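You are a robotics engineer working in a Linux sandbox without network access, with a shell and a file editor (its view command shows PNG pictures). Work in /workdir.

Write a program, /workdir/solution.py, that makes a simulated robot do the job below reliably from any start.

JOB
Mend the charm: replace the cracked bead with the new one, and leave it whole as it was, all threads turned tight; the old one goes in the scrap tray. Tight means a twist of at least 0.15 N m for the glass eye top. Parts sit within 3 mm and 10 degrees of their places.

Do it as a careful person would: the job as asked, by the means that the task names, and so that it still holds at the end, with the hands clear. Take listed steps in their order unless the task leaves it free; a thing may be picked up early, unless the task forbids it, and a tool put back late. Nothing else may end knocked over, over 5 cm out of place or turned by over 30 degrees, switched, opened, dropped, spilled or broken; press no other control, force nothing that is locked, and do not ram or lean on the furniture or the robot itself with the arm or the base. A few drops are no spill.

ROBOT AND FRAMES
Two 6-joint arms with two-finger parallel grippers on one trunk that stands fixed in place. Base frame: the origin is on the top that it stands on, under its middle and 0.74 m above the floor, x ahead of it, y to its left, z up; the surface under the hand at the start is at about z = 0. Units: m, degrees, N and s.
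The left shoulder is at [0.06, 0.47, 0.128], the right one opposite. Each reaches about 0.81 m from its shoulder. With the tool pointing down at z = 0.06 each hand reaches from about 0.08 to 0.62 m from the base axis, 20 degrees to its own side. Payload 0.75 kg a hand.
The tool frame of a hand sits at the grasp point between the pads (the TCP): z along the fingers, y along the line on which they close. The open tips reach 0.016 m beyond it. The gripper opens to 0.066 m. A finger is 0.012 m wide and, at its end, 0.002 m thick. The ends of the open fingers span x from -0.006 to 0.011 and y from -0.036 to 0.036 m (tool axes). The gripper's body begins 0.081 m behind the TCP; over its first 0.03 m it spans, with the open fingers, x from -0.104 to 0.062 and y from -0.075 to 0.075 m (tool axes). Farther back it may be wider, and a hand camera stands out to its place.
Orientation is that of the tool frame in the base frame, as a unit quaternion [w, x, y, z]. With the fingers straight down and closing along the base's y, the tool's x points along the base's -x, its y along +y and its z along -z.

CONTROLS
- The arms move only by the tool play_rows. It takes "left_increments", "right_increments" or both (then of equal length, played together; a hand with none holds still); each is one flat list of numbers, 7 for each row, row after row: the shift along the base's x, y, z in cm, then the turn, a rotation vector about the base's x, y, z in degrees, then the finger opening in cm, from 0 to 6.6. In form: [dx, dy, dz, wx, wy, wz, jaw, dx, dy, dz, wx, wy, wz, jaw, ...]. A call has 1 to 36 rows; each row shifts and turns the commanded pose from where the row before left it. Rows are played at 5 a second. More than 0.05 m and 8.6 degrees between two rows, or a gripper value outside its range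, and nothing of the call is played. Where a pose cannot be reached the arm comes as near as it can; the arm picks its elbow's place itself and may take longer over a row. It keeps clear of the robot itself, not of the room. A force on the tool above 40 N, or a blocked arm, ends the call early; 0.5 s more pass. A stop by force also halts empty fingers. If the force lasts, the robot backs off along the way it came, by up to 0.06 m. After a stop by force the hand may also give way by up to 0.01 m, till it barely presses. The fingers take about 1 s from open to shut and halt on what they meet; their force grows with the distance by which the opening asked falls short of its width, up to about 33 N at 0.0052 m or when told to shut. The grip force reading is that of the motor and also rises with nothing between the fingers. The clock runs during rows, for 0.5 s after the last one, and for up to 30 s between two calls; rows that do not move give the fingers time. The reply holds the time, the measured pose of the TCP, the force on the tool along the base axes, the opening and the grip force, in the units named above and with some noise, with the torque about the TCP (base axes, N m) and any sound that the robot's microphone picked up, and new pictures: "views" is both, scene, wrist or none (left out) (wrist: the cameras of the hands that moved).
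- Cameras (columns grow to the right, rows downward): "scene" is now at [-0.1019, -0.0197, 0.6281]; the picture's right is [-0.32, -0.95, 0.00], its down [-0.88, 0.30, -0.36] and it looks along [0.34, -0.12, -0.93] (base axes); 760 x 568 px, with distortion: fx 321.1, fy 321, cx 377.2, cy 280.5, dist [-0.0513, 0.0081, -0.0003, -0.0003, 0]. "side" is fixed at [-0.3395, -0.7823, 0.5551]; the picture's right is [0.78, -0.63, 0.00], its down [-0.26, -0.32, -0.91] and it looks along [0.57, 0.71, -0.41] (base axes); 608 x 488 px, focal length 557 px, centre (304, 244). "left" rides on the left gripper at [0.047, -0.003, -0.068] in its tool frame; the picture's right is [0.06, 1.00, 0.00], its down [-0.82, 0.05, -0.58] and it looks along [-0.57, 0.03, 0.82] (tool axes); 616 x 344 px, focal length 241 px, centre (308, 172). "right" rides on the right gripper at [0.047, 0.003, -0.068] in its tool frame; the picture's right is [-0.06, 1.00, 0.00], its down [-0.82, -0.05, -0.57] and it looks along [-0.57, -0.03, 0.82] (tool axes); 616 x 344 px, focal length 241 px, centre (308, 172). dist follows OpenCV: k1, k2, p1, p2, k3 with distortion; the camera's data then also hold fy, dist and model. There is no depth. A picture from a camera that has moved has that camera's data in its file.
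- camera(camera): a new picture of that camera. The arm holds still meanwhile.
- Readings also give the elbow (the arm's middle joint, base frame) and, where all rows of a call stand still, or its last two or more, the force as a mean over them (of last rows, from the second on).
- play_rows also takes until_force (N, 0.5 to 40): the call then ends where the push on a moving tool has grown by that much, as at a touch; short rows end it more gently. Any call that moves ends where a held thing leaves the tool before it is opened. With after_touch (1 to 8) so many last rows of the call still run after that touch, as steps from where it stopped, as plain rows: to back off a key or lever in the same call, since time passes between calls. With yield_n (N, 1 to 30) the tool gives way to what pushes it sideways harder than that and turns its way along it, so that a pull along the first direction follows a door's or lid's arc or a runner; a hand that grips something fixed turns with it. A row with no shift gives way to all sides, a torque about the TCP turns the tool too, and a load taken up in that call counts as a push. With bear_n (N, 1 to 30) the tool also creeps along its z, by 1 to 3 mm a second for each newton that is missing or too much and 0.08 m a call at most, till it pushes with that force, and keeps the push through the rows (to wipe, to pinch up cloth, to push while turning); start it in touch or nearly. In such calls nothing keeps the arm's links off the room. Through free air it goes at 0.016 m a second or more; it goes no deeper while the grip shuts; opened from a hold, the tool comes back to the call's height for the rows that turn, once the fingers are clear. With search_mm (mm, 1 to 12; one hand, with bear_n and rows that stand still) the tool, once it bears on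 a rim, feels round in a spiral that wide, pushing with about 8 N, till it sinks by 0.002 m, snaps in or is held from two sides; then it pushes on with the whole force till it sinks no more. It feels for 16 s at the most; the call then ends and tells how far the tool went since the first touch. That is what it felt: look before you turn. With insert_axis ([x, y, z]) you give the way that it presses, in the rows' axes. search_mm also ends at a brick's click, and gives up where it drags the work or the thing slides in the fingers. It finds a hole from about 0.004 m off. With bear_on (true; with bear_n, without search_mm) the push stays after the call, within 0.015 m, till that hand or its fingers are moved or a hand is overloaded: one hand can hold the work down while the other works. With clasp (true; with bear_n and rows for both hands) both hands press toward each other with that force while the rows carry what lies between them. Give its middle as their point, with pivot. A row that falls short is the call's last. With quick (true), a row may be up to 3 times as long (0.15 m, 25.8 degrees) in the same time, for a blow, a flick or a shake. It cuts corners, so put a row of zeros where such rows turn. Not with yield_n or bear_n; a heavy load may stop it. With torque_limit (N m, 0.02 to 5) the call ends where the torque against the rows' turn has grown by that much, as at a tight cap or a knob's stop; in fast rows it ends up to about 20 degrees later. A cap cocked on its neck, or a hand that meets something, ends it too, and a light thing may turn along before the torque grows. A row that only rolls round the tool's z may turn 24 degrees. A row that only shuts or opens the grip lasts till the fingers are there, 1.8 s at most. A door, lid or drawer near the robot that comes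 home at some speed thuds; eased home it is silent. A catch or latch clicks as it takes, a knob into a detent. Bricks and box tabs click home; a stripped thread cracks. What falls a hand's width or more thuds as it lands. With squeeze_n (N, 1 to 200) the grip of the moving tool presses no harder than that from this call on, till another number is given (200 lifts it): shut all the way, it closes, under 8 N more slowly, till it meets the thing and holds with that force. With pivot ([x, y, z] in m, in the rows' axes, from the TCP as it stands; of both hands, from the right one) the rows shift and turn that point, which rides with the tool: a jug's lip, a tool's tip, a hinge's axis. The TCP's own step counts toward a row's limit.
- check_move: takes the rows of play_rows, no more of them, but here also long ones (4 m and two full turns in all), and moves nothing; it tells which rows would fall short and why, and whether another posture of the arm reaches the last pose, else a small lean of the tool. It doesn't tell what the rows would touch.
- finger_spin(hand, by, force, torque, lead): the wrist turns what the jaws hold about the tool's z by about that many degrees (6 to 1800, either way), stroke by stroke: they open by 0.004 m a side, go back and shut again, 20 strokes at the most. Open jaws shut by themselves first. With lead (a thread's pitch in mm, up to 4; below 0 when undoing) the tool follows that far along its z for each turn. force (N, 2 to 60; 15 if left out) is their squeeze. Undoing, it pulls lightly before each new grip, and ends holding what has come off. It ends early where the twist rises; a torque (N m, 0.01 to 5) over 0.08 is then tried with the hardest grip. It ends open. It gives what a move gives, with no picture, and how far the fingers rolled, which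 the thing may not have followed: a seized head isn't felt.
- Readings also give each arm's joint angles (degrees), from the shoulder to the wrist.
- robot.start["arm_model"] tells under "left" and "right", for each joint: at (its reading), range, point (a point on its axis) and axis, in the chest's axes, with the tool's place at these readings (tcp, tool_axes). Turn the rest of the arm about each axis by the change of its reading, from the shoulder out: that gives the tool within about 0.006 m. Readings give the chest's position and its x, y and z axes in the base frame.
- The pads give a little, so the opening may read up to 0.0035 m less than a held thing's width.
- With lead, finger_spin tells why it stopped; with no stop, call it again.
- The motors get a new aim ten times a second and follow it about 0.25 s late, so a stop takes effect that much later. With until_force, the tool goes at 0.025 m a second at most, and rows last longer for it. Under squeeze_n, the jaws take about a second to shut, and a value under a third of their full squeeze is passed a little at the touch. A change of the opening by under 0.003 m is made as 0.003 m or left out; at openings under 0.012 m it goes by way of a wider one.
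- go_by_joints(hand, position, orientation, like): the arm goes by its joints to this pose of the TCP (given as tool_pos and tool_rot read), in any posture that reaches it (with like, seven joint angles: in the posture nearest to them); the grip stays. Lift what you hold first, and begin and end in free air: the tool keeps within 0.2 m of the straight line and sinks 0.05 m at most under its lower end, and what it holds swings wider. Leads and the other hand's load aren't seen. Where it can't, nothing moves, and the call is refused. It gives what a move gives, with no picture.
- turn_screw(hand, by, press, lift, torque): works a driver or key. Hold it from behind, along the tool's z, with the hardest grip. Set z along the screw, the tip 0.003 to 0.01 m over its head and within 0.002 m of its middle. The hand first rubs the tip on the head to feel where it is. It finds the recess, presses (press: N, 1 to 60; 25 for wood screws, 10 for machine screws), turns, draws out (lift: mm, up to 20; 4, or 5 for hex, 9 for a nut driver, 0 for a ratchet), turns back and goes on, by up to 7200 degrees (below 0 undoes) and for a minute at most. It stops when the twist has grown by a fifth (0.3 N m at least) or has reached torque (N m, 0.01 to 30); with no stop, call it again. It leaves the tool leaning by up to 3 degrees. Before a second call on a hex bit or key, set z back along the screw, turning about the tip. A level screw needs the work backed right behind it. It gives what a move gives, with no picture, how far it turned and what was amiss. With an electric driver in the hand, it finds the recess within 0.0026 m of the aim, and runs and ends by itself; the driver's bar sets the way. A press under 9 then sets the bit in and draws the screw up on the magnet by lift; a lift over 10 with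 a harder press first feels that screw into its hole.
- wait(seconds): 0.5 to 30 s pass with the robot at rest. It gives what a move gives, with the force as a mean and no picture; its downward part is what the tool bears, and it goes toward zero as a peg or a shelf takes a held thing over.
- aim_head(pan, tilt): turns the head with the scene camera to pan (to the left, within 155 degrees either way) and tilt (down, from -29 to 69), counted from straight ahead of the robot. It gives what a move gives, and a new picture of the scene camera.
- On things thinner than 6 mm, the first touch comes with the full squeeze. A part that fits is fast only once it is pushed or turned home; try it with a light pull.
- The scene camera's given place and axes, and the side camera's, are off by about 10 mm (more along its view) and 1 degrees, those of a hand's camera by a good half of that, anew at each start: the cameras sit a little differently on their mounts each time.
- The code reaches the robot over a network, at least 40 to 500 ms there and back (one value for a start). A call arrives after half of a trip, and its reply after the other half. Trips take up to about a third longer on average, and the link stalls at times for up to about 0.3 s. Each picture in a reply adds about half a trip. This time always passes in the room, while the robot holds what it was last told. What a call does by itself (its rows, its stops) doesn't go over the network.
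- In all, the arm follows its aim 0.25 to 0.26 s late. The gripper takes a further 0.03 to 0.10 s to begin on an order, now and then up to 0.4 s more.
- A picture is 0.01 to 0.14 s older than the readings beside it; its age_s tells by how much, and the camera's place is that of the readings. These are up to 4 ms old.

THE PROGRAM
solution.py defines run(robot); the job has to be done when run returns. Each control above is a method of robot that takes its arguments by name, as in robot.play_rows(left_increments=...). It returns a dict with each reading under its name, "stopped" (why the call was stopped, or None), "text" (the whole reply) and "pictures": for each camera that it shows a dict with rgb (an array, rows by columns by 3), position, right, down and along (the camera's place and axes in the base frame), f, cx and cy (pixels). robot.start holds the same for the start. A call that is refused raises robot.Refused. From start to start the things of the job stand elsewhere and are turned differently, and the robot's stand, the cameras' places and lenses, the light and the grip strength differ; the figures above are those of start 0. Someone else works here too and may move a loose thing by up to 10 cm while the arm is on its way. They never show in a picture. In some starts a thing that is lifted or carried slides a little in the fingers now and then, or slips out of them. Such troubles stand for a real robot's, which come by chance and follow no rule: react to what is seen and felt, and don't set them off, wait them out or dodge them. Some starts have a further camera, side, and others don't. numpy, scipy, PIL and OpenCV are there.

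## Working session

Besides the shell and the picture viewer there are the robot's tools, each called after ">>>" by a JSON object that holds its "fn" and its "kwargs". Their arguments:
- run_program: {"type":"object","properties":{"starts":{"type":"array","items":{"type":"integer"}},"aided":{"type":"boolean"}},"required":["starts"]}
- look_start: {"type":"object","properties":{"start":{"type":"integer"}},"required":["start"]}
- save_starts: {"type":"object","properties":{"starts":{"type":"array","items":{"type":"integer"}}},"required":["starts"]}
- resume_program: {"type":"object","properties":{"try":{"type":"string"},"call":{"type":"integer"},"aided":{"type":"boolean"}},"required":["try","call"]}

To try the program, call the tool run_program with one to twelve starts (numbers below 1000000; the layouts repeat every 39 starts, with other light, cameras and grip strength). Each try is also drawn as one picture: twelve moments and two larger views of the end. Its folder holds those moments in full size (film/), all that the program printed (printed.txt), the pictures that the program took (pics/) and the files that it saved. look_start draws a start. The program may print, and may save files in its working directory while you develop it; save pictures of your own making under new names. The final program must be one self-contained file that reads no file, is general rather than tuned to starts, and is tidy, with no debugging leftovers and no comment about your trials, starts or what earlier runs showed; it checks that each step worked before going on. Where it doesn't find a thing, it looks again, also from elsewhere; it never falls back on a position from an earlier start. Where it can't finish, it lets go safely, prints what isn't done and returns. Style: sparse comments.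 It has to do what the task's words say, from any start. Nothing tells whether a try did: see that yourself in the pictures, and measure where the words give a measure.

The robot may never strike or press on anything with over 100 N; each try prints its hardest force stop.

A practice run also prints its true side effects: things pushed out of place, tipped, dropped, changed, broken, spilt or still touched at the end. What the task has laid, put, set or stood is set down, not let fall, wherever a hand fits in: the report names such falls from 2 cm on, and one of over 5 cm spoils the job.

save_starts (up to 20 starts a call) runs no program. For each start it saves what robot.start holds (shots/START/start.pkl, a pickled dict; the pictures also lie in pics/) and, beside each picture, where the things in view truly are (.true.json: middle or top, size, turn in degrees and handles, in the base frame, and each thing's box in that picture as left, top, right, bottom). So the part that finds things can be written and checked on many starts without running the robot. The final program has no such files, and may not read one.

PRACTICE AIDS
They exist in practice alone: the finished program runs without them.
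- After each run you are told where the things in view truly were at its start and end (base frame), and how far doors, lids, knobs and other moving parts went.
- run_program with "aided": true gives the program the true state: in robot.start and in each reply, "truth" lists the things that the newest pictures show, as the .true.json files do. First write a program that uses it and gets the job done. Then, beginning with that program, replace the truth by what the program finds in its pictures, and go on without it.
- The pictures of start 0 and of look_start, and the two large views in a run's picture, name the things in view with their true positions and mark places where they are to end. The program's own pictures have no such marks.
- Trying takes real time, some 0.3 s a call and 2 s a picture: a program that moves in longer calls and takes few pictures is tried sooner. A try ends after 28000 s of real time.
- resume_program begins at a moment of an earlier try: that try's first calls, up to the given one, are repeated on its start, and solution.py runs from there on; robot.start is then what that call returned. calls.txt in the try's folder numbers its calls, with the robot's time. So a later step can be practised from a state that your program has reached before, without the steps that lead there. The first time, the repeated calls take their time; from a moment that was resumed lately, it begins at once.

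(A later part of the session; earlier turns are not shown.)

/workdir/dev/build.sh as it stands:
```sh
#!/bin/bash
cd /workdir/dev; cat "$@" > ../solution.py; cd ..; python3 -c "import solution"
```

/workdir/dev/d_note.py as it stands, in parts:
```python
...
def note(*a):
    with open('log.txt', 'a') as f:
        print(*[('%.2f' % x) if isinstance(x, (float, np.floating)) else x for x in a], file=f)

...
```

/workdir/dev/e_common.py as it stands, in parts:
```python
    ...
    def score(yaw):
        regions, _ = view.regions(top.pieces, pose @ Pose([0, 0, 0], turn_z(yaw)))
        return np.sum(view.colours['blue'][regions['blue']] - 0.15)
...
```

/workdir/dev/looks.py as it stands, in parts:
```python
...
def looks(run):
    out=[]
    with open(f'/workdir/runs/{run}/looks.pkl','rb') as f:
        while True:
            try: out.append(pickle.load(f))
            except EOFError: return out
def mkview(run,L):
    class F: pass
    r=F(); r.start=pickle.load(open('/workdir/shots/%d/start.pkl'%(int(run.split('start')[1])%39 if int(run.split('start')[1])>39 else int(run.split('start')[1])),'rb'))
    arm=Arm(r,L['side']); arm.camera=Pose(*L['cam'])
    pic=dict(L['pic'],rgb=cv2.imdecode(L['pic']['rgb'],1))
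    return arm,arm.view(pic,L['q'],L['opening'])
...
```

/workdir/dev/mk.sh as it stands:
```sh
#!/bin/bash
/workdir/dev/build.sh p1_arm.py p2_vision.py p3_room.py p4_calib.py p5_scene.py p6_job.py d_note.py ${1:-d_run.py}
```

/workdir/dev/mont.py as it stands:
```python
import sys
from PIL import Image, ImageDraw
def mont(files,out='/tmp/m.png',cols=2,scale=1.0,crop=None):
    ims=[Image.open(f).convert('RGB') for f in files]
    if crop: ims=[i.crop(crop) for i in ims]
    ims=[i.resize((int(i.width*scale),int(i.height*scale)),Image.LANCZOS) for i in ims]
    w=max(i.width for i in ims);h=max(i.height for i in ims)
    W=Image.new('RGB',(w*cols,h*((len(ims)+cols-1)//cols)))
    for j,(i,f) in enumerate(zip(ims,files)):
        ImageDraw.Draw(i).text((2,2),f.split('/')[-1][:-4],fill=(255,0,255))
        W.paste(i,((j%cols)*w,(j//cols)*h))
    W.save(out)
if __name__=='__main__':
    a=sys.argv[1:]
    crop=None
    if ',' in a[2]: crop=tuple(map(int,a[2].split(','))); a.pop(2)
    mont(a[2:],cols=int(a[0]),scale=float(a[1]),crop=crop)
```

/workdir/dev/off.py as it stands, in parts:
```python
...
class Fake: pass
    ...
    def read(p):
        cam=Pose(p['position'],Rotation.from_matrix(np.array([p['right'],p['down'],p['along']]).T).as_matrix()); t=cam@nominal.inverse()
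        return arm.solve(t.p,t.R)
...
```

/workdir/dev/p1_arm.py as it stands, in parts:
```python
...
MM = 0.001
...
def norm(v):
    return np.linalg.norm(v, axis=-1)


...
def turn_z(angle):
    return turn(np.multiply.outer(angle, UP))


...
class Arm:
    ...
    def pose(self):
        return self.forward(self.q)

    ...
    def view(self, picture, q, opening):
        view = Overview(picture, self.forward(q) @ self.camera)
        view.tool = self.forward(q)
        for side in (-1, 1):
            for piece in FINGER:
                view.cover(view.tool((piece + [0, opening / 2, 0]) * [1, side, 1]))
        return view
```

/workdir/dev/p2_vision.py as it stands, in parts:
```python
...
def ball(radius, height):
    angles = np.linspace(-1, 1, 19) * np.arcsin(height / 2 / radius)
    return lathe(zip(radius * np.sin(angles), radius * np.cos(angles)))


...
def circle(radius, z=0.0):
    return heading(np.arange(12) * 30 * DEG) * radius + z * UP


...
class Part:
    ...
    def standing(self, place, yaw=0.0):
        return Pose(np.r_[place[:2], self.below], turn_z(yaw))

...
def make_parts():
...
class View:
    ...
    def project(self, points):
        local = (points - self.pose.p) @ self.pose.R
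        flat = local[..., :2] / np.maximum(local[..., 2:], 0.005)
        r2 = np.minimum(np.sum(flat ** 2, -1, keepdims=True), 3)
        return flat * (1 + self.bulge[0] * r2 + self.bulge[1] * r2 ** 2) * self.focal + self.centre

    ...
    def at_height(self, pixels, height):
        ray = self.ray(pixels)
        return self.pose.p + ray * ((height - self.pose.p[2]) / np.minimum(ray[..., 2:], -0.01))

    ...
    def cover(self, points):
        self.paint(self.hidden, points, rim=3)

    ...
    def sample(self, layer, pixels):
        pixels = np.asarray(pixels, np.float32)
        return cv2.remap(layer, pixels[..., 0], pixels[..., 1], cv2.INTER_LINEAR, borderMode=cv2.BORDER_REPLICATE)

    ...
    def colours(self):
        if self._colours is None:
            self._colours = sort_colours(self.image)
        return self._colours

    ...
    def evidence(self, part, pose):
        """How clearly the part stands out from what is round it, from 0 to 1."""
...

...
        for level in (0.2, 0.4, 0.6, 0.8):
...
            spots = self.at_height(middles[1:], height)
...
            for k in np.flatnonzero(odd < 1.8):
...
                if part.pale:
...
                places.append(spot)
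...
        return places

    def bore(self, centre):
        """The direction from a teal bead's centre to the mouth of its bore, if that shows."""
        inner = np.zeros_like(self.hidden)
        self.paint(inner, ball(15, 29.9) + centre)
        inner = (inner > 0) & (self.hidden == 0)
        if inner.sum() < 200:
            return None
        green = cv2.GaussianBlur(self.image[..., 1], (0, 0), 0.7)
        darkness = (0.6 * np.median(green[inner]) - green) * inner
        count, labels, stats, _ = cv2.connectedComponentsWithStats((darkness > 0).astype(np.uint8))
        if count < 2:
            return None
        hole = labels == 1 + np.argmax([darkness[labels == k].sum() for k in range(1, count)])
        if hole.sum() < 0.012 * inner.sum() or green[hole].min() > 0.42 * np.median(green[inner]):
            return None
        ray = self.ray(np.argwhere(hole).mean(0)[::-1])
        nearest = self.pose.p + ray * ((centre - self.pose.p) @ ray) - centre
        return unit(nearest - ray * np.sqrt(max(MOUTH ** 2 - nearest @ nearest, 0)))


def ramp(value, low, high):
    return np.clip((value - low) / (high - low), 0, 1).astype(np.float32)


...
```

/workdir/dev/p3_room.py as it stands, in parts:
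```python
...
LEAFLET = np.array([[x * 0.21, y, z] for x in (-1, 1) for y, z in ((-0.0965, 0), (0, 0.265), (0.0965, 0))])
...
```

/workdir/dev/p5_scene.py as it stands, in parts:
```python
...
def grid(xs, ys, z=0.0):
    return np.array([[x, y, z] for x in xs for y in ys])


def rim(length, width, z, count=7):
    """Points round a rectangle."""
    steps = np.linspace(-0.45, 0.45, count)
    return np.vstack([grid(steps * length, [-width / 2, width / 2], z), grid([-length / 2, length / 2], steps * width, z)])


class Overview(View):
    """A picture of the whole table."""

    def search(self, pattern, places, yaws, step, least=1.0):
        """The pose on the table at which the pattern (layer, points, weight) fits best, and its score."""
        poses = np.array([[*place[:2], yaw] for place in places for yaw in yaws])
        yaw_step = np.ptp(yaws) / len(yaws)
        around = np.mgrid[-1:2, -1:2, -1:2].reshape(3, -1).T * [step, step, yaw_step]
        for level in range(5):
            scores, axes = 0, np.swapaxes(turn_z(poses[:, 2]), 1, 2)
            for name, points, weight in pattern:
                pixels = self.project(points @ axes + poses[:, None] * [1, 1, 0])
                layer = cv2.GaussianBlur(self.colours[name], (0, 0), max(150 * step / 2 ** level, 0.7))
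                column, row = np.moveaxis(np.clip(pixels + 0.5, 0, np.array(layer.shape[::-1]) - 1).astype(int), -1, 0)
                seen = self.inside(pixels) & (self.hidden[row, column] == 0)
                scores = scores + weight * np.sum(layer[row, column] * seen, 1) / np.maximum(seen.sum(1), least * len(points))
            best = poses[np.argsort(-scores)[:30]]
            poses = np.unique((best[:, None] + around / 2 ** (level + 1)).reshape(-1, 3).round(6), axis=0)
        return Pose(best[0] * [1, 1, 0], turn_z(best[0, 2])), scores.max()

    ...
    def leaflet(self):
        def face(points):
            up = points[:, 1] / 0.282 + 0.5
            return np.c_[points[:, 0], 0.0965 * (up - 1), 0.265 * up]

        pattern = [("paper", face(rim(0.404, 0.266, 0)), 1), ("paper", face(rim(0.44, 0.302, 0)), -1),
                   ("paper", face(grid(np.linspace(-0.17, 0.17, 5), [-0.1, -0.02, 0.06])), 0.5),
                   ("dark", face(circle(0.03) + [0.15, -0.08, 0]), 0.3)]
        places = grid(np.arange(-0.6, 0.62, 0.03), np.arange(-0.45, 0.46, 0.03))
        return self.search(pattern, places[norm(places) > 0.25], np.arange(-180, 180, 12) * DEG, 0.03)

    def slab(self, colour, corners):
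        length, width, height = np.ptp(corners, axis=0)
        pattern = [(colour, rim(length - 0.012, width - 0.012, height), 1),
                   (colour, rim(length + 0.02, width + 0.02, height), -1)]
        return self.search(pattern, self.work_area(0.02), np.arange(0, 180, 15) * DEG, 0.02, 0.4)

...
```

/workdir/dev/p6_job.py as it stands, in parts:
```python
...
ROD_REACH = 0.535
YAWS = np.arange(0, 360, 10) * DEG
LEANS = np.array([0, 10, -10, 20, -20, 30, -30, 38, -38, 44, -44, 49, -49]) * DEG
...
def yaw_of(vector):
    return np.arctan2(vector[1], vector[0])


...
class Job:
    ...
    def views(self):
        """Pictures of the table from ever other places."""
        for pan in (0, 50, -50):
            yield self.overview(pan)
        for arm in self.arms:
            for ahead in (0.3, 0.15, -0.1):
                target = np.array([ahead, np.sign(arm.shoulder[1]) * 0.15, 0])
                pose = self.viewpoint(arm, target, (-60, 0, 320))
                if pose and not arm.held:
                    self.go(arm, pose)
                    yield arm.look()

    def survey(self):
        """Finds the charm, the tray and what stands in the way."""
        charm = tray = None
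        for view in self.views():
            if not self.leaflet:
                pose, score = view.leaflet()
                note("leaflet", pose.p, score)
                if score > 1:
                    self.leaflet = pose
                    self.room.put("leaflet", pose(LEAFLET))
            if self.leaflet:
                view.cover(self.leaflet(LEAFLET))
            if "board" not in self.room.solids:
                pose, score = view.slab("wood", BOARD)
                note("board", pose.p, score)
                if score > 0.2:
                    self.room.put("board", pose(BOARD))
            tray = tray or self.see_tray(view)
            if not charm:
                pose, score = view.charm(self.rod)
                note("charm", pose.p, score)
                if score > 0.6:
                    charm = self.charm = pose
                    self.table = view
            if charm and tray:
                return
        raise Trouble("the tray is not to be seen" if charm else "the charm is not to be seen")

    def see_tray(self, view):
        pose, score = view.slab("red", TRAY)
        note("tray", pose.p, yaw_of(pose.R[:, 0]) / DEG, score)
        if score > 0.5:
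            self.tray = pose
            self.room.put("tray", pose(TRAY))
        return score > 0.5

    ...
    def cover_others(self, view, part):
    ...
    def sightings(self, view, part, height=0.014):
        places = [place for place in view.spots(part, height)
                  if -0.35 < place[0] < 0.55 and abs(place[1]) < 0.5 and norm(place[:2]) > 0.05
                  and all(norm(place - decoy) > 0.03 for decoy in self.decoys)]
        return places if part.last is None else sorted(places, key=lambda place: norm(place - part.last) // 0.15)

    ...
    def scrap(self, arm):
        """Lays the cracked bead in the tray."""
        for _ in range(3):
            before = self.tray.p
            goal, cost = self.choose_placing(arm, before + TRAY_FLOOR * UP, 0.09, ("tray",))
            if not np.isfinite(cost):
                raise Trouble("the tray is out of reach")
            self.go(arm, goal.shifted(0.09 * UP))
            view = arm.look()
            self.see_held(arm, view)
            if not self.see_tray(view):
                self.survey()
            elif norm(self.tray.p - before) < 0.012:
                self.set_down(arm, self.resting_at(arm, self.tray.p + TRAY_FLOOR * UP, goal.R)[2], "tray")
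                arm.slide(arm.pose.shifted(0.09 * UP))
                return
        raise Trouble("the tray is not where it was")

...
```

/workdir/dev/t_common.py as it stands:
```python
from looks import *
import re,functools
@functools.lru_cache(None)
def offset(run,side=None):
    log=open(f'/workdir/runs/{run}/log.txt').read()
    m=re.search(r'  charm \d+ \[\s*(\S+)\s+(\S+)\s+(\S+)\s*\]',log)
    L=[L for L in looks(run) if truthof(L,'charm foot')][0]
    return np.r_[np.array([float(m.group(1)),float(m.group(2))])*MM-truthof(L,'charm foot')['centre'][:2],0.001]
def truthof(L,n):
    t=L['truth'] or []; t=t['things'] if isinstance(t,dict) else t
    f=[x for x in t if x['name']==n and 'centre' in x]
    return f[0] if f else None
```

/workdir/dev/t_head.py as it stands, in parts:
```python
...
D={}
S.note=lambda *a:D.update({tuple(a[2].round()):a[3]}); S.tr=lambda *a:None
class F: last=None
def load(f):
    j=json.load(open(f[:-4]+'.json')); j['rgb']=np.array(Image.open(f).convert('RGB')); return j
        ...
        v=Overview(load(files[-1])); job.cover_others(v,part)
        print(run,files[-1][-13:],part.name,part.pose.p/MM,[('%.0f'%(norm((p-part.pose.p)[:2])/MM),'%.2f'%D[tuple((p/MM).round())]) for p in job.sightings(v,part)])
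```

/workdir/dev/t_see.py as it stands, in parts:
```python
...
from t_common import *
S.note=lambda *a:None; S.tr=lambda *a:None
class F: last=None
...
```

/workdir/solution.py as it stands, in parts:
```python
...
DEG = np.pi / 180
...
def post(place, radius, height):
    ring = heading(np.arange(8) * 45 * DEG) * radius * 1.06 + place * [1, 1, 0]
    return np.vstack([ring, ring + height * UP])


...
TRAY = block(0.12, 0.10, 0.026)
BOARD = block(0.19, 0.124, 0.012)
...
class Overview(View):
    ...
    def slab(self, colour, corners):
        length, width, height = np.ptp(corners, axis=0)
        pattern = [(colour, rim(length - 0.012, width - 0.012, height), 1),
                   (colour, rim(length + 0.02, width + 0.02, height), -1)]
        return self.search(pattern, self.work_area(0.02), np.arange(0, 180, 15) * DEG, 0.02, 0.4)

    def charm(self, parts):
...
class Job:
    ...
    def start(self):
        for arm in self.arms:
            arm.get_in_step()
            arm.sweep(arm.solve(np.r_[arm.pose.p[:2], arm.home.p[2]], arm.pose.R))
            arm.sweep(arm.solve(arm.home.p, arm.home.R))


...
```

View /tmp/m.png

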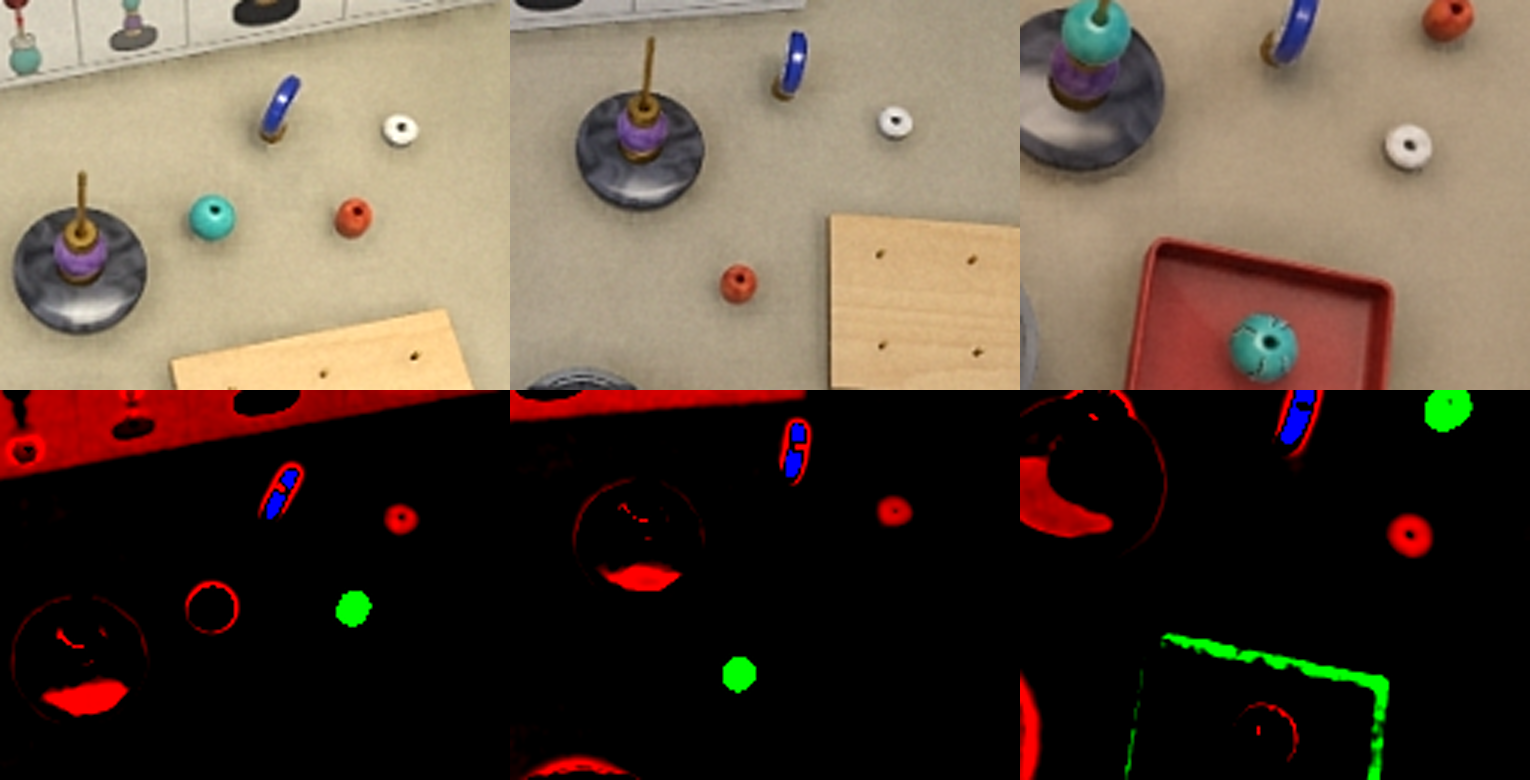

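```bash
cd /workdir && python3 - <<'E'
p='dev/p2_vision.py'; s=open(p).read()
a=s.index('    def spots(self'); b=s.index('    def bore(self')
s=s[:a]+'''    def spots(self, part, height):
        """Where at this height there are patches like the part, the likeliest first."""
        layer, light, found, places = self.colours[part.colour], self.image.max(2), [], []
        for level in (0.2, 0.4, 0.6, 0.8):
            mask = cv2.morphologyEx((layer > level).astype(np.uint8), cv2.MORPH_CLOSE, np.ones((3, 3)))
            _, _, stats, middles = cv2.connectedComponentsWithStats(mask * (self.hidden == 0))
            spots = self.at_height(middles[1:], height)
            radius = part.width / 2 * self.focal[0] / ((spots - self.pose.p) @ self.pose.axis)
            area = np.pi * radius ** 2 * (0.35 if part.flat else 1)
            odd = np.abs(np.log(stats[1:, 4] / area)) + np.abs(np.log(stats[1:, 2:4].max(1) / (2 * radius)))
            for k in np.flatnonzero(odd < 1.8):
                core, inner, outer = (middles[k + 1] + circle(far * radius[k])[None, :, :2] for far in (0.15, 0.55, 1.6))
                doubt = odd[k] + 2 * (self.sample(layer, outer).mean() - self.sample(layer, inner).mean())
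                doubt -= self.sample(self.colours["table"], outer).mean()
                if part.pale:
                    doubt += 2 * ramp(self.sample(light, core).min() / (np.median(self.sample(light, inner)) + 1), 0.7, 0.9)
                found.append((doubt, spots[k]))
        for doubt, spot in sorted(found, key=lambda item: item[0]):
            if doubt < 1 and all(norm(spot - place) > part.width / 2 for place in places):
                places.append(spot)
                note("   spot", part.name, spot / MM, doubt)
        return places

'''+s[b:]
open(p,'w').write(s)
p='dev/p6_job.py'; s=open(p).read()
s=s.replace("view.spots(part.colour, part.width, height)","view.spots(part, height)")
s=s.replace('''        if part.pale:
            rated = [(view.evidence(part, part.standing(place)), place) for place in places]
            places = [place for evidence, place in sorted(rated, key=lambda item: -item[0]) if evidence > 0.2]
''','')
open(p,'w').write(s)
p='dev/t_head.py'; s=open(p).read()
s=s[:s.index('ims=[]')]
s=s.replace("S.note=lambda *a:None;","D={}\nS.note=lambda *a:D.update({tuple(a[2].round()):a[3]});")
s=s.replace("'%.2f'%v.evidence(part,part.standing(p))","'%.2f'%D[tuple((p/MM).round())]")
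open(p,'w').write(s)
E
dev/mk.sh; python3 dev/t_head.py '017_*' | cut -c5-200; python3 dev/t_see.py '017_*' white,glass,carnelian 2>&1 | grep -v BAD | cut -c1-250
```

```text
start0 041_scene.png cracked bead [159. 180.  19.] [('529', '-2.53')]
start0 041_scene.png new bead [135.  21.  86.] [('369', '-2.53')]
start0 041_scene.png white spacer [-64. 171.   6.] [('316', '0.07'), ('516', '0.43')]
start0 041_scene.png carnelian bead [  7. 199.  12.] [('167', '0.35'), ('144', '0.80'), ('132', '0.82')]
start0 041_scene.png glass eye top [ 39. 130.  30.] [('214', '-1.33')]
start1 290_scene.png cracked bead [127. 160.  19.] [('445', '-2.94'), ('9', '-1.69')]
start1 290_scene.png new bead [128. -49.  86.] [('261', '-2.94')]
start1 290_scene.png white spacer [ -41. -119.    6.] [('272', '-2.88'), ('284', '0.10')]
start1 290_scene.png carnelian bead [ 322. -125.   13.] [('13', '-2.83'), ('369', '0.60')]
start1 290_scene.png glass eye top [ 231. -156.   30.] []
start17 335_scene.png cracked bead [239. 118. 113.] [('651', '-0.63')]
start17 335_scene.png new bead [124.   1.  15.] [('23', '-2.95'), ('618', '-0.63')]
start17 335_scene.png white spacer [236. 320.  32.] [('30', '-1.98'), ('375', '0.95')]
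start17 335_scene.png carnelian bead [234. 321.  13.] [('23', '-0.24')]
start17 335_scene.png glass eye top [-26. 209.  30.] [('17', '-0.95')]
start34 042_scene.png cracked bead [142. 163.  19.] [('484', '-2.23')]
start34 042_scene.png new bead [169.   0.  86.] [('327', '-2.23')]
start34 042_scene.png white spacer [  79. -106.   55.] [('214', '-0.54')]
start34 042_scene.png carnelian bead [275.  99.  13.] [('171', '0.40'), ('184', '0.70')]
start34 042_scene.png glass eye top [233. -94.  30.] [('106', '-1.35')]
start35 375_scene.png cracked bead [   2. -160.   19.] [('6', '-1.70')]
start35 375_scene.png new bead [138. -76.  86.] []
start35 375_scene.png white spacer [ 108. -247.    6.] [('5', '-2.77'), ('267', '0.30')]
start35 375_scene.png carnelian bead [ 179. -276.   13.] [('4', '-2.97'), ('204', '0.70'), ('170', '0.77'), ('236', '0.88')]
start35 375_scene.png glass eye top [ 164. -185.   30.] [('17', '-0.87')]
start5 351_scene.png cracked bead [129. 194. 103.] []
start5 351_scene.png new bead [190. -98.  15.] [('16', '-2.92')]
start5 351_scene.png white spacer [ 264. -238.    6.] [('15', '-2.59')]
start5 351_scene.png carnelian bead [ 191. -195.   13.] [('15', '-2.94'), ('456', '-0.08'), ('390', '0.31'), ('415', '0.71'), ('446', '0.87'), ('443', '0.89'), ('330', '0.99')]
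start5 351_scene.png glass eye top [ 265. -147.   30.] []
start6 412_scene.png cracked bead [208. 183. 105.] []
start6 412_scene.png new bead [  -6. -342.   16.] [('23', '-2.78')]
start6 412_scene.png white spacer [ 239. -224.    6.] [('22', '-2.49'), ('282', '-0.17')]
start6 412_scene.png carnelian bead [ 114. -104.   13.] [('23', '-2.86'), ('386', '0.33'), ('266', '0.91')]
start6 412_scene.png glass eye top [ 270. -147.   30.] []
start8 353_scene.png cracked bead [206. -12.  19.] [('23', '-1.66'), ('241', '-0.43')]
start8 353_scene.png new bead [ 259. -170.   86.] [('69', '-2.43')]
start8 353_scene.png white spacer [ 319. -423.    6.] [('198', '-2.30'), ('488', '-0.15')]
start8 353_scene.png carnelian bead [ 110. -157.   13.] [('25', '-2.92')]
start8 353_scene.png glass eye top [ 152. -217.   30.] []
017_start0 {'glasnear': '1/1 0.3s', 'glasfar': '1/1 0.3s', 'carnnear': '1/1 0.0s', 'carnfar': '1/1 0.2s', 'whitnear': '6/6 0.1s', 'whitfar': '6/6 0.1s'}
017_start1 {'glasnear': '1/1 0.0s', 'glasfar': '1/1 0.2s', 'carnnear': '1/1 0.0s', 'carnfar': '1/1 0.1s', 'whitnear': '42/42 0.1s', 'whitfar': '42/42 0.1s'}
017_start17 {'glasnear': '1/1 0.0s', 'glasfar': '1/1 0.2s', 'carnnear': '1/3 0.1s', 'carnfar': '1/3 0.1s', 'whitnear': '0/1 0.3s', 'whitfar': '0/1 0.3s'}
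017_start34 {'glasnear': '1/1 0.0s', 'glasfar': '1/1 0.2s', 'carnnear': '0/1 0.0s', 'carnfar': '0/1 0.1s', 'whitnear': '20/20 0.1s', 'whitfar': '19/20 0.2s'}
017_start35 {'glasnear': '6/6 0.1s', 'glasfar': '6/6 0.2s', 'carnnear': '1/1 0.0s', 'carnfar': '1/1 0.1s', 'whitnear': '3/3 0.1s', 'whitfar': '3/3 0.1s'}
017_start5 {'glasnear': '1/1 0.0s', 'glasfar': '1/1 0.2s', 'carnnear': '1/1 0.0s', 'carnfar': '1/1 0.1s', 'whitnear': '1/1 0.1s', 'whitfar': '1/1 0.1s'}
017_start6 {'glasnear': '1/1 0.0s', 'glasfar': '1/1 0.2s', 'carnnear': '1/1 0.1s', 'carnfar': '1/1 0.1s', 'whitnear': '1/1 0.1s', 'whitfar': '1/1 0.1s'}
017_start8 {'glasnear': '1/1 0.0s', 'glasfar': '0/1 0.2s', 'carnnear': '1/1 0.0s', 'carnfar': '1/1 0.2s', 'whitnear': '32/32 0.1s', 'whitfar': '31/32 0.2s'}
```

```bash
cd /workdir && cat > /tmp/dbg.py <<'E'
import sys; sys.argv=['x','017_start5']
exec(open('/workdir/dev/t_head.py').read())
part=job.top; v=Overview(load(files[-1])); job.cover_others(v,part)
m=v.colours['blue']>0.5
n,l,st,mid=cv2.connectedComponentsWithStats(m.astype(np.uint8)); print(st[1:][st[1:,4]>10], [v.hidden[int(y),int(x)] for x,y in mid[1:][st[1:,4]>10]])
print(v.project(job.leaflet(LEAFLET)), job.leaflet.p)
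E
python3 /tmp/dbg.py | tail -18
```

```text
017_start5 351_scene.png cracked bead [129. 194. 103.] []
017_start5 351_scene.png new bead [190. -98.  15.] [('16', '-2.92')]
017_start5 351_scene.png white spacer [ 264. -238.    6.] [('15', '-2.59')]
017_start5 351_scene.png carnelian bead [ 191. -195.   13.] [('15', '-2.94'), ('456', '-0.08'), ('390', '0.31'), ('415', '0.71'), ('446', '0.87'), ('443', '0.89'), ('330', '0.99')]
017_start5 351_scene.png glass eye top [ 265. -147.   30.] []
[[489 152  18   7  79]
 [449 206   5   6  20]
 [444 213   6   9  33]] [np.uint8(1), np.uint8(0), np.uint8(0)]
[[342.3 218.6]
 [316.5  80. ]
 [329.2 152.5]
 [519.1 187.4]
 [558.1  48.5]
 [491.4 127. ]] [ 0.4 -0.1  0. ]
```

```bash
cd /workdir && python3 - <<'E'
p='dev/p2_vision.py'; s=open(p).read()
s=s.replace("cv2.MORPH_CLOSE, np.ones((3, 3)))","cv2.MORPH_CLOSE, np.ones((7, 7) if part.flat else (3, 3)))")
s=s.replace("if doubt < 1 and all","if doubt < 0.3 and all")
open(p,'w').write(s)
E
dev/mk.sh; python3 dev/t_head.py '017_*' | grep glass | cut -c5-200
cat > dev/t_scene.py <<'E'
import sys,pickle,json,time; sys.path.insert(0,'/workdir')
import solution as S
from solution import *
S.note=lambda *a:None
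cracked, new, spacer, carn, top = make_parts()
for i in (map(int,sys.argv[1:]) if len(sys.argv)>1 else range(40)):
    s=pickle.load(open(f'shots/{i}/start.pkl','rb')); t0=time.time(); v=Overview(s['pictures']['scene'])
    T={}
    for c in ['scene','left','right','side']:
        for x in json.load(open(f'shots/{i}/pics/000_{c}.true.json'))['things']:
            if 'centre' in x: T[x['name']]=x
    def cmp(n,res,mod=180):
        P,sc=res
        if n not in T: return f'{n[:2]} ?{P.p[0]:.2f},{P.p[1]:.2f} s{sc:.2f}'.ljust(23)
        e=(P.p-T[n]['centre'])[:2]/MM; y=(np.arctan2(P.R[1,0],P.R[0,0])/DEG-T[n]['yaw']+mod/2)%mod-mod/2
        return f'{n[:2]} {e[0]:3.0f},{e[1]:3.0f} y{y:3.0f} s{sc:.2f}'.ljust(23)
    L=v.leaflet()
    if L[1]>1: v.cover(L[0](LEAFLET))
    B=v.slab('wood',BOARD); Tr=v.slab('red',TRAY); C=v.charm([cracked,spacer,carn,top])
    v.cover(post(C[0].p,0.02,0.14))
    b=[p for p in v.spots(new,0.014) if p[0]<0.55 and abs(p[1])<0.5]
    print(f'{i:2d}',cmp('leaflet',L,360),cmp('charm foot',C,1),cmp('scrap tray',Tr),cmp('bead peg board',B),len(b),((b[0]-T['new bead']['centre'])[:2]/MM).round() if b else None)
E
python3 dev/t_scene.py
```

```text
start0 041_scene.png glass eye top [ 39. 130.  30.] [('214', '-1.33')]
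start1 290_scene.png glass eye top [ 231. -156.   30.] [('19', '-0.40')]
start17 335_scene.png glass eye top [-26. 209.  30.] [('17', '-1.03')]
start34 042_scene.png glass eye top [233. -94.  30.] [('106', '-1.35')]
start35 375_scene.png glass eye top [ 164. -185.   30.] [('18', '-0.95')]
start5 351_scene.png glass eye top [ 265. -147.   30.] [('34', '-0.49')]
start6 412_scene.png glass eye top [ 270. -147.   30.] []
start8 353_scene.png glass eye top [ 152. -217.   30.] [('37', '-0.75')]
 0 le   1, -1 y -1 s1.41   ch  -1, -5 y  0 s0.83   sc  -9, -8 y  2 s1.00   be ?0.07,-0.23 s0.92    1 [ -3. -18.]
 1 le  -6, -5 y -1 s1.33   ch -23, -6 y  0 s0.85   sc -16, -0 y -1 s1.00   be -16, -4 y -3 s0.48   1 [-18.  -8.]
 2 le  11,  1 y -1 s1.35   ch  -8,  5 y  0 s0.87   sc  -6,  8 y -1 s1.00   be -22,-25 y 19 s0.08   1 [-10.   3.]
 3 le -658,259 y172 s1.13  ch -19, -7 y  0 s0.91   sc  -9,-10 y  1 s1.00   be  -5, -2 y  0 s0.81   1 [-4. -9.]
 4 le   7, -3 y -1 s1.40   ch  -2, -5 y  0 s0.92   sc  -1,  2 y -0 s1.00   be ?0.22,-0.13 s0.94    2 [4. 3.]
 5 le  23,  5 y -0 s1.41   ch  10, -2 y  0 s0.87   sc  10,  5 y  0 s1.00   be ?0.06,-0.17 s0.92    1 [13.  0.]
 6 le  28,  2 y  1 s1.30   ch  14,-12 y  0 s0.82   sc  21, -6 y  0 s1.00   be  25, -5 y  1 s1.00   1 [25. -5.]
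 7 le  19, 16 y  0 s1.47   ch   7, 11 y  0 s0.85   sc   3, 14 y -0 s1.00   be   2,  9 y  1 s0.35   1 [ 7. 13.]
 8 le  -6,-17 y  1 s1.39   ch -22,-16 y  0 s0.72   sc ?0.20,-0.04 s1.00    be ?-0.00,-0.23 s0.99   1 [-13. -22.]
 9 le  13,  7 y -1 s1.39   ch   0, 11 y  0 s0.84   sc   5, 10 y  1 s1.00   be   3, -3 y  1 s0.94   1 [12.  0.]
10 le  17, -7 y  0 s1.47   ch   8,-10 y  0 s0.85   sc   4,-10 y -0 s1.00   be  -3,-11 y -3 s0.31   1 [  3. -14.]
11 le   2, 17 y  2 s1.38   ch -12, 11 y  0 s0.75   sc  -8,  8 y  1 s1.00   be   1,  2 y -1 s0.94   1 [9. 1.]
12 le   8, -3 y  2 s1.44   ch  -5,-10 y  0 s0.78   sc   4, -9 y  1 s1.00   be ?0.04,-0.20 s1.00    1 [  3. -10.]
13 le -15, 24 y -0 s1.15   ch -16,  3 y  0 s0.87   sc -14, -6 y  1 s1.00   be  -3, 10 y  2 s0.79   1 [-0.  5.]
14 le   6, -1 y -0 s1.33   ch -12, -4 y  0 s0.92   sc  -6, -6 y  0 s1.00   be   1, -9 y -1 s0.92   1 [  5. -11.]
15 le  11, -4 y  0 s1.30   ch  14, 12 y  0 s0.75   sc   8, -3 y -1 s1.00   be   7, -0 y -1 s1.00   1 [13. -5.]
16 le   6, -4 y  1 s1.29   ch  -8, -7 y  0 s0.78   sc   0, -8 y  2 s1.00   be ?0.12,-0.20 s0.96    1 [ 4. -5.]
17 le  31,  0 y  1 s1.40   ch  14,-10 y  0 s0.94   sc  19, -3 y  0 s1.00   be ?0.18,-0.17 s1.00    1 [23. -3.]
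18 le  -2,  0 y  1 s1.33   ch -14,-10 y  0 s0.92   sc  -7, -8 y -1 s1.00   be  -7,-14 y  2 s0.89   1 [  0. -15.]
19 le  16, 11 y  1 s1.38   ch   5, 10 y  0 s0.76   sc ?0.04,0.18 s1.00     be   8, 18 y -2 s0.49   2 [14. 13.]
20 le  25, 14 y -1 s1.38   ch   3,  9 y  0 s0.85   sc  11, 14 y -1 s1.00   be  16,  2 y -1 s0.93   1 [14.  8.]
21 le ?0.43,0.08 s1.39     ch -14, -5 y  0 s0.92   sc  -7,  3 y  2 s1.00   be ?0.15,-0.11 s1.00    2 [ 0. -8.]
22 le  19, 18 y  1 s1.50   ch  -0, 12 y  0 s0.88   sc   4, 11 y  1 s1.00   be  12,  3 y  2 s0.91   1 [8. 6.]
23 le  12, -5 y -2 s1.40   ch  -0, -3 y  0 s0.90   sc   4, -7 y -1 s1.00   be   2, -1 y -0 s1.00   1 [ 4. -1.]
24 le   9,-11 y -1 s1.43   ch   4, -6 y  0 s0.94   sc   5, -4 y -0 s1.00   be ?0.03,-0.17 s0.88    1 [ 5. -3.]
25 le   6,  2 y  0 s1.25   ch  -4,  1 y  0 s0.88   sc   2,  3 y -1 s1.00   be   1,  4 y -0 s1.00   1 [2. 3.]
26 le  12, 10 y -3 s1.48   ch   7,  3 y  0 s0.84   sc   2, 17 y -0 s1.00   be   0,  6 y  0 s0.83   1 [5. 6.]
27 le   6,  5 y -1 s1.23   ch  -7, -0 y  0 s0.74   sc   3,  2 y  1 s1.00   be   6, -2 y -2 s0.99   1 [ 5. -0.]
28 le  13, 19 y  2 s1.42   ch  -1, 12 y  0 s0.76   sc   2, 11 y -0 s1.00   be   1, 11 y  1 s0.89   1 [8. 7.]
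29 le   3, 10 y -2 s1.20   ch -10,  6 y  0 s0.80   sc   1,  1 y  0 s1.00   be  -3, 13 y  1 s0.66   1 [-2. 15.]
30 le  14,  2 y  1 s1.32   ch  -3, -7 y  0 s0.88   sc   0, -3 y  0 s1.00   be   5, -5 y  0 s1.00   1 [ 6. -2.]
31 le ?-0.27,-0.21 s1.06   ch  -3,-10 y  0 s0.96   sc ?0.01,-0.22 s1.00    be ?0.08,0.19 s0.55     1 [  2. -14.]
32 le  10,  2 y -8 s1.32   ch -22, -2 y  0 s0.91   sc ?0.04,0.15 s1.00     be ?0.23,-0.11 s0.82    2 [-3.  4.]
33 le   0, 20 y -2 s1.37   ch  -6, 25 y  0 s0.86   sc  -2, 16 y -1 s1.00   be   1, 21 y -1 s0.87   1 [-1. 23.]
34 le  -2,  9 y -0 s1.38   ch -12, -1 y  0 s0.88   sc  -4,  1 y  1 s1.00   be  -2,  7 y -1 s0.99   1 [-4.  2.]
35 le ?0.24,-0.34 s0.86    ch  -0,  8 y  0 s0.96   sc ?-0.00,-0.15 s1.00   be ?0.03,0.18 s1.00     1 [7. 4.]
36 le  18, -8 y -8 s1.38   ch  -9, -4 y  0 s0.89   sc ?0.16,0.14 s1.00     be   2,  6 y  1 s0.93   1 [ 4. -0.]
37 le   9,  2 y -0 s1.52   ch  -4,  3 y  0 s0.90   sc   2, -8 y  1 s1.00   be   5,  1 y -0 s1.00   1 [ 6. -0.]
38 le  21, -0 y -2 s1.39   ch  12, -7 y  0 s0.86   sc   8, -9 y  1 s1.00   be  16,-10 y -0 s0.98   1 [13. -6.]
39 le ?0.35,0.00 s1.41     ch   2, 15 y  0 s0.83   sc  -5, 13 y  0 s1.00   be ?0.07,-0.21 s0.92    1 [2. 3.]
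```

```bash
cd /workdir && python3 dev/mont.py 3 0.75 shots/3/pics/000_scene.png shots/31/pics/000_scene.png shots/35/pics/000_scene.png
```

```text
(no output)
```

View /tmp/m.png

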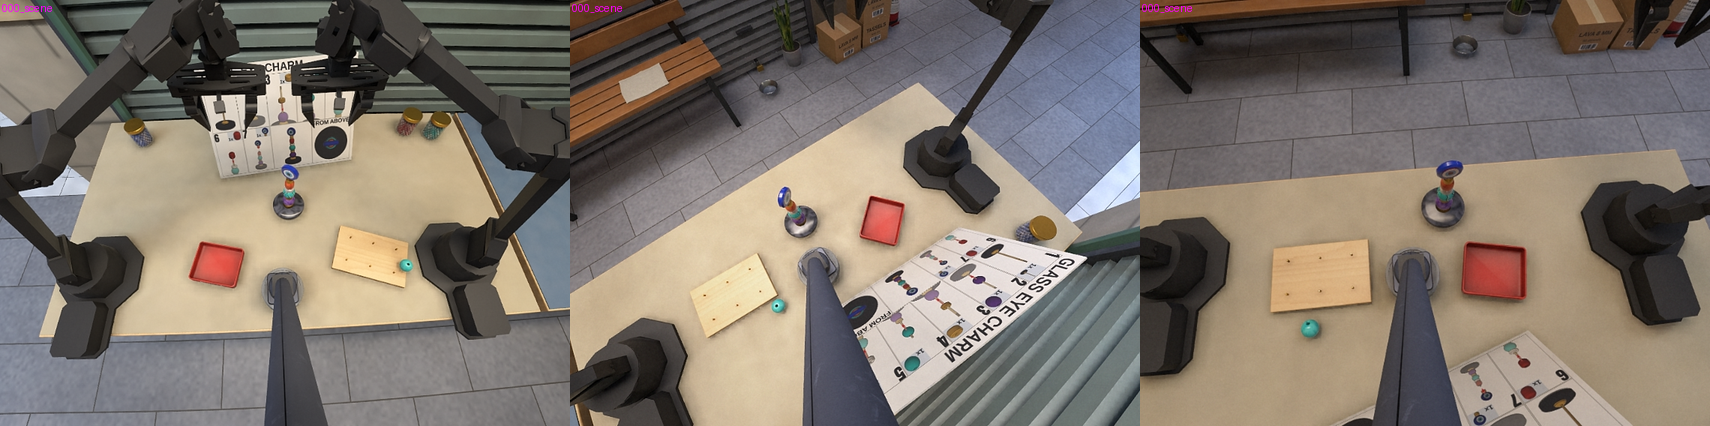

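```bash
cd /workdir && python3 - <<'E'
p='dev/p5_scene.py'; s=open(p).read()
s=s.replace('''        pattern = [("paper", face(rim(0.404, 0.266, 0)), 1), ("paper", face(rim(0.44, 0.302, 0)), -1),
                   ("paper", face(grid(np.linspace(-0.17, 0.17, 5), [-0.1, -0.02, 0.06])), 0.5),
''','''        middle = face(grid(np.linspace(-0.17, 0.17, 5), [-0.1, -0.02, 0.06]))
        self.colours["print"] = cv2.dilate(np.maximum(self.colours["violet"], self.colours["teal"]), np.ones((41, 41)))
        pattern = [("paper", face(rim(0.404, 0.266, 0)), 1), ("paper", face(rim(0.44, 0.302, 0)), -1),
                   ("paper", middle, 0.5), ("print", middle, 0.6),
''')
s=s.replace("np.arange(-180, 180, 12) * DEG, 0.03)","np.arange(-180, 180, 12) * DEG, 0.03, 0.7)")
open(p,'w').write(s)
E
dev/mk.sh; sed -i 's/L\[1\]>1:/L[1]>1.3:/' dev/t_scene.py; python3 dev/t_scene.py | cut -c1-26 | paste - - - -; grep -h "^leaflet" runs/017_start35/log.txt | head -3; ls runs/017_start35/pics | grep scene.png | head -4
```

```text
 0 le   1, -8 y  1 s1.74  	 1 le  -4, -8 y  0 s1.61  	 2 le   2, -1 y -4 s1.69  	 3 le -17, 13 y -2 s1.36  
 4 le   5, -3 y -1 s1.78  	 5 le  23,  5 y -0 s1.77  	 6 le  28,  2 y  1 s1.66  	 7 le  19, 16 y  0 s1.79  
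 8 le  -6,-17 y  1 s1.72  	 9 le  13,  7 y -1 s1.76  	10 le  15, -7 y -0 s1.77  	11 le   2, 17 y  2 s1.74  
12 le   6, -3 y  1 s1.78  	13 le -17, 24 y -0 s1.56  	14 le   4, -1 y -0 s1.62  	15 le  11, -4 y -0 s1.69  
16 le   4, -4 y -0 s1.62  	17 le  31,  0 y  1 s1.68  	18 le  -2,  0 y  1 s1.69  	19 le  16, 11 y  1 s1.65  
20 le  27, 12 y  2 s1.72  	21 le ?0.43,0.08 s1.75    	22 le  19, 18 y  1 s1.75  	23 le  12, -5 y -2 s1.72  
24 le   9,-11 y -1 s1.72  	25 le   6,  2 y  0 s1.63  	26 le  12, 10 y -3 s1.83  	27 le   6,  5 y -1 s1.55  
28 le  13, 19 y  2 s1.74  	29 le  -1, 10 y  0 s1.55  	30 le  14,  2 y  1 s1.64  	31 le ?-0.24,-0.11 s1.31  
32 le -16, 17 y  0 s1.68  	33 le   0, 20 y -2 s1.73  	34 le  -4,  9 y -1 s1.70  	35 le ?0.17,-0.25 s0.91   
36 le  -3, -4 y -2 s1.67  	37 le   9,  2 y -1 s1.83  	38 le  21, -0 y -2 s1.72  	39 le ?0.35,0.00 s1.73    
leaflet [-0.1 -0.2 -0. ] 0.86
leaflet [ 0.2 -0.3 -0. ] 0.78
000_scene.png
008_scene.png
024_scene.png
040_scene.png
```

```bash
cd /workdir && python3 - <<'E'
p='dev/p6_job.py'; s=open(p).read()
s=s.replace("for pan in (0, 50, -50):","for pan in PANS:")
s=s.replace("YAWS = np.arange","PANS = (0, 50, -50, 140, -140)\nYAWS = np.arange",1)
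s=s.replace('''        for view in self.views():
            if not self.leaflet:''','''        for count, view in enumerate(self.views(), 1):
            if not self.leaflet:''')
s=s.replace("if score > 1:\n","if score > 1.2:\n")
s=s.replace("            if charm and tray:\n                return","            if charm and tray and (self.leaflet or count >= len(PANS)):\n                return")
open(p,'w').write(s)
E
dev/mk.sh
cat > dev/t_tray.py <<'E'
import sys,glob,json,time; sys.path.insert(0,'/workdir/dev')
from t_common import *
for run in sorted(glob.glob('/workdir/runs/'+sys.argv[1])):
    run=run.split('/')[-1]; out=[]
    for L in looks(run):
        T=truthof(L,'scrap tray')
        if L['held']!='cracked bead' or not T: continue
        arm,v=mkview(run,L); c=np.array(T['centre'])+offset(run)
        if norm((v.tool.p-c)[:2])>0.1: continue
        v.cover(v.tool(ball(16,31)+[0.003,0,0.008]))
        P,sc=v.slab('red',TRAY); out.append('%.0f,%.0f y%.0f s%.2f'%(*((P.p-c)[:2]/MM),(yaw_of(P.R[:,0])/DEG-T['yaw']+90)%180-90,sc))
        if len(out)>7: break
    print(run,' | '.join(out))
E
python3 dev/t_tray.py '017_*'
```

```text
017_start0 8,-4 y2 s1.00 | -5,31 y1 s1.00
017_start1 7,0 y-2 s1.00
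017_start17 4,-8 y-1 s1.00 | 10,-30 y1 s1.00 | 3,5 y-1 s1.00 | 8,-8 y2 s1.00 | 8,-18 y-1 s1.00 | -2,7 y4 s1.00 | 8,-9 y1 s1.00 | 12,-25 y6 s1.00
017_start34 4,-6 y-2 s1.00
017_start35 -4,1 y-1 s1.00
017_start5 -14,37 y1 s0.99 | 11,-28 y-9 s1.00 | 19,-44 y-10 s1.00 | 4,-0 y-0 s1.00 | -14,42 y-2 s0.99 | 10,-25 y-8 s1.00 | 21,-42 y-8 s1.00 | -0,-2 y-2 s1.00
017_start6 -6,6 y-2 s1.00 | -3,7 y-0 s1.00 | -2,3 y-0 s1.00 | -8,3 y-0 s1.00 | -3,5 y0 s1.00 | -3,3 y-2 s1.00 | -3,3 y-1 s1.00 | -8,3 y-1 s1.00
017_start8 -5,1 y-0 s1.00
```

```bash
cd /workdir && python3 - <<'E'
p='dev/p5_scene.py'; s=open(p).read()
s=s.replace("def search(self, pattern, places, yaws, step, least=1.0):","def search(self, pattern, places, yaws, step, least=1.0, near=None):")
s=s.replace('''        """The pose on the table at which the pattern (layer, points, weight) fits best, and its score."""''','''        """The pose on the table at which the pattern (layer, points, weight) fits best, and its score.

        least is the share of the points that should be in sight; near is a place to prefer."""''')
s=s.replace('''            scores, axes = 0, np.swapaxes(turn_z(poses[:, 2]), 1, 2)
''','''            scores = 0 if near is None else -2 * norm((poses - near)[:, :2])
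            axes = np.swapaxes(turn_z(poses[:, 2]), 1, 2)
''')
s=s.replace("def slab(self, colour, corners):","def slab(self, colour, corners, near=None):").replace("0.02, 0.4)","0.02, 0.4, near)")
open(p,'w').write(s)
p='dev/p6_job.py'; s=open(p).read()
s=s.replace("def see_tray(self, view):","def see_tray(self, view, near=None):").replace('view.slab("red", TRAY)','view.slab("red", TRAY, near)')
s=s.replace("if not self.see_tray(view):","if not self.see_tray(view, before):")
s=s.replace('note("tray", pose.p,','note("tray", pose.p / MM,')
open(p,'w').write(s)
E
sed -i "s/v.slab('red',TRAY)/v.slab('red',TRAY,c+[0.004,0.004,0])/" dev/t_tray.py; dev/mk.sh;  python3 dev/t_tray.py '017_*'; sed -i "s/c+\[0.004,0.004,0\]/c+[0.05,0.05,0]/" dev/t_tray.py;  python3 dev/t_tray.py '017_*'; grep -v "^   lower" runs/017_start34/log.txt | cut -c1-170 | tail -32 | head -24
```

```text
017_start0 4,2 y-6 s1.00 | 7,-10 y-6 s0.97
017_start1 4,4 y1 s1.00
017_start17 7,-0 y0 s0.99 | 4,3 y-1 s0.98 | 4,3 y0 s1.00 | 3,2 y-4 s0.99 | 5,-4 y-4 s0.98 | 0,7 y4 s0.99 | 5,-2 y-1 s0.99 | 3,6 y-2 s0.98
017_start34 4,-5 y-5 s0.98
017_start35 1,3 y-2 s0.99
017_start5 5,-9 y-8 s0.93 | 12,-27 y-7 s0.94 | 1,7 y-2 s0.99 | 4,3 y-1 s1.00 | 5,-5 y1 s0.93 | 10,-25 y-8 s0.94 | 4,7 y-4 s0.99 | 4,3 y-3 s1.00
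017_start6 -2,7 y-1 s0.99 | -3,5 y-2 s0.99 | -2,3 y-0 s0.99 | -2,6 y-0 s0.99 | -2,5 y-1 s0.99 | -2,5 y-1 s0.99 | -2,5 y-1 s0.99 | -2,6 y-1 s0.99
017_start8 1,4 y-0 s0.99
017_start0 -2,37 y-3 s0.89 | 0,30 y-4 s0.89
017_start1 7,3 y-1 s0.87
017_start17 7,-0 y0 s0.87 | 4,11 y-1 s0.86 | 4,10 y-2 s0.88 | 7,1 y2 s0.87 | 3,12 y0 s0.86 | 2,10 y2 s0.87 | 7,-2 y2 s0.87 | 4,11 y-1 s0.86
017_start34 4,-5 y-5 s0.86
017_start35 1,3 y-2 s0.86
017_start5 -11,37 y-1 s0.87 | -4,21 y-6 s0.83 | 1,7 y-2 s0.87 | 7,5 y-7 s0.88 | -14,42 y-2 s0.86 | -5,25 y-5 s0.83 | 4,7 y-4 s0.87 | 6,5 y-5 s0.87
017_start6 -2,11 y1 s0.87 | -2,10 y-1 s0.87 | -2,15 y-1 s0.87 | -7,13 y-2 s0.86 | -2,7 y-1 s0.86 | -2,7 y-1 s0.87 | -6,13 y-3 s0.87 | -2,7 y-1 s0.86
017_start8 1,6 y1 s0.87
TROUBLE the white spacer can't be gripped where it is at call 415
== call 416 clock 709.40 [('crac', 'tray'), ('whit', 'table'), ('carn', 'table'), ('glas', 'table')]
  see white spacer 32 0.67 [  67.9 -108.5   11.5] [ 0.6  0.8 -0.1] 94.58 ([0.08, -0.106, 0.006], -47.0, 0)
grasp white spacer left 7.03 0.00
  see white spacer 3 0.96 [  67.4 -110.     7.6] [ 0.5  0.7 -0.5] 118.68 ([0.08, -0.106, 0.006], -47.0, 0)
  see white spacer 31 0.83 [  68.  -109.9    6.4] [-0.5 -0.9  0.2] 78.93 ([0.08, -0.106, 0.006], -47.0, 0)
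grip white spacer 22.50 [-0.8  2.3 -0.4]
  held white spacer [ 0.4  1.1 17.5] [53.8 -2.5] 0.92 22.50
== call 431 clock 743.40 [('crac', 'tray'), ('whit', 'hand'), ('carn', 'table'), ('glas', 'table')]
park white spacer left [269.2 179.   30. ] 0.31 6.01
TROUBLE there is no free way at call 431
== call 431 clock 743.40 [('crac', 'tray'), ('whit', 'hand'), ('carn', 'table'), ('glas', 'table')]
park white spacer left [269.2 179.   30. ] 0.31 6.01
TROUBLE there is no free way at call 431
== call 431 clock 743.40 [('crac', 'tray'), ('whit', 'hand'), ('carn', 'table'), ('glas', 'table')]
park white spacer left [269.2 179.   30. ] 0.31 6.01
TROUBLE there is no free way at call 431
== call 431 clock 743.40 [('crac', 'tray'), ('whit', 'hand'), ('carn', 'table'), ('glas', 'table')]
park white spacer left [269.2 179.   30. ] 0.31 6.01
TROUBLE there is no free way at call 431
== call 431 clock 743.40 [('crac', 'tray'), ('whit', 'hand'), ('carn', 'table'), ('glas', 'table')]
park white spacer left [269.2 179.   30. ] 0.31 6.01
TROUBLE there is no free way at call 431
== call 431 clock 743.40 [('crac', 'tray'), ('whit', 'hand'), ('carn', 'table'), ('glas', 'table')]
```

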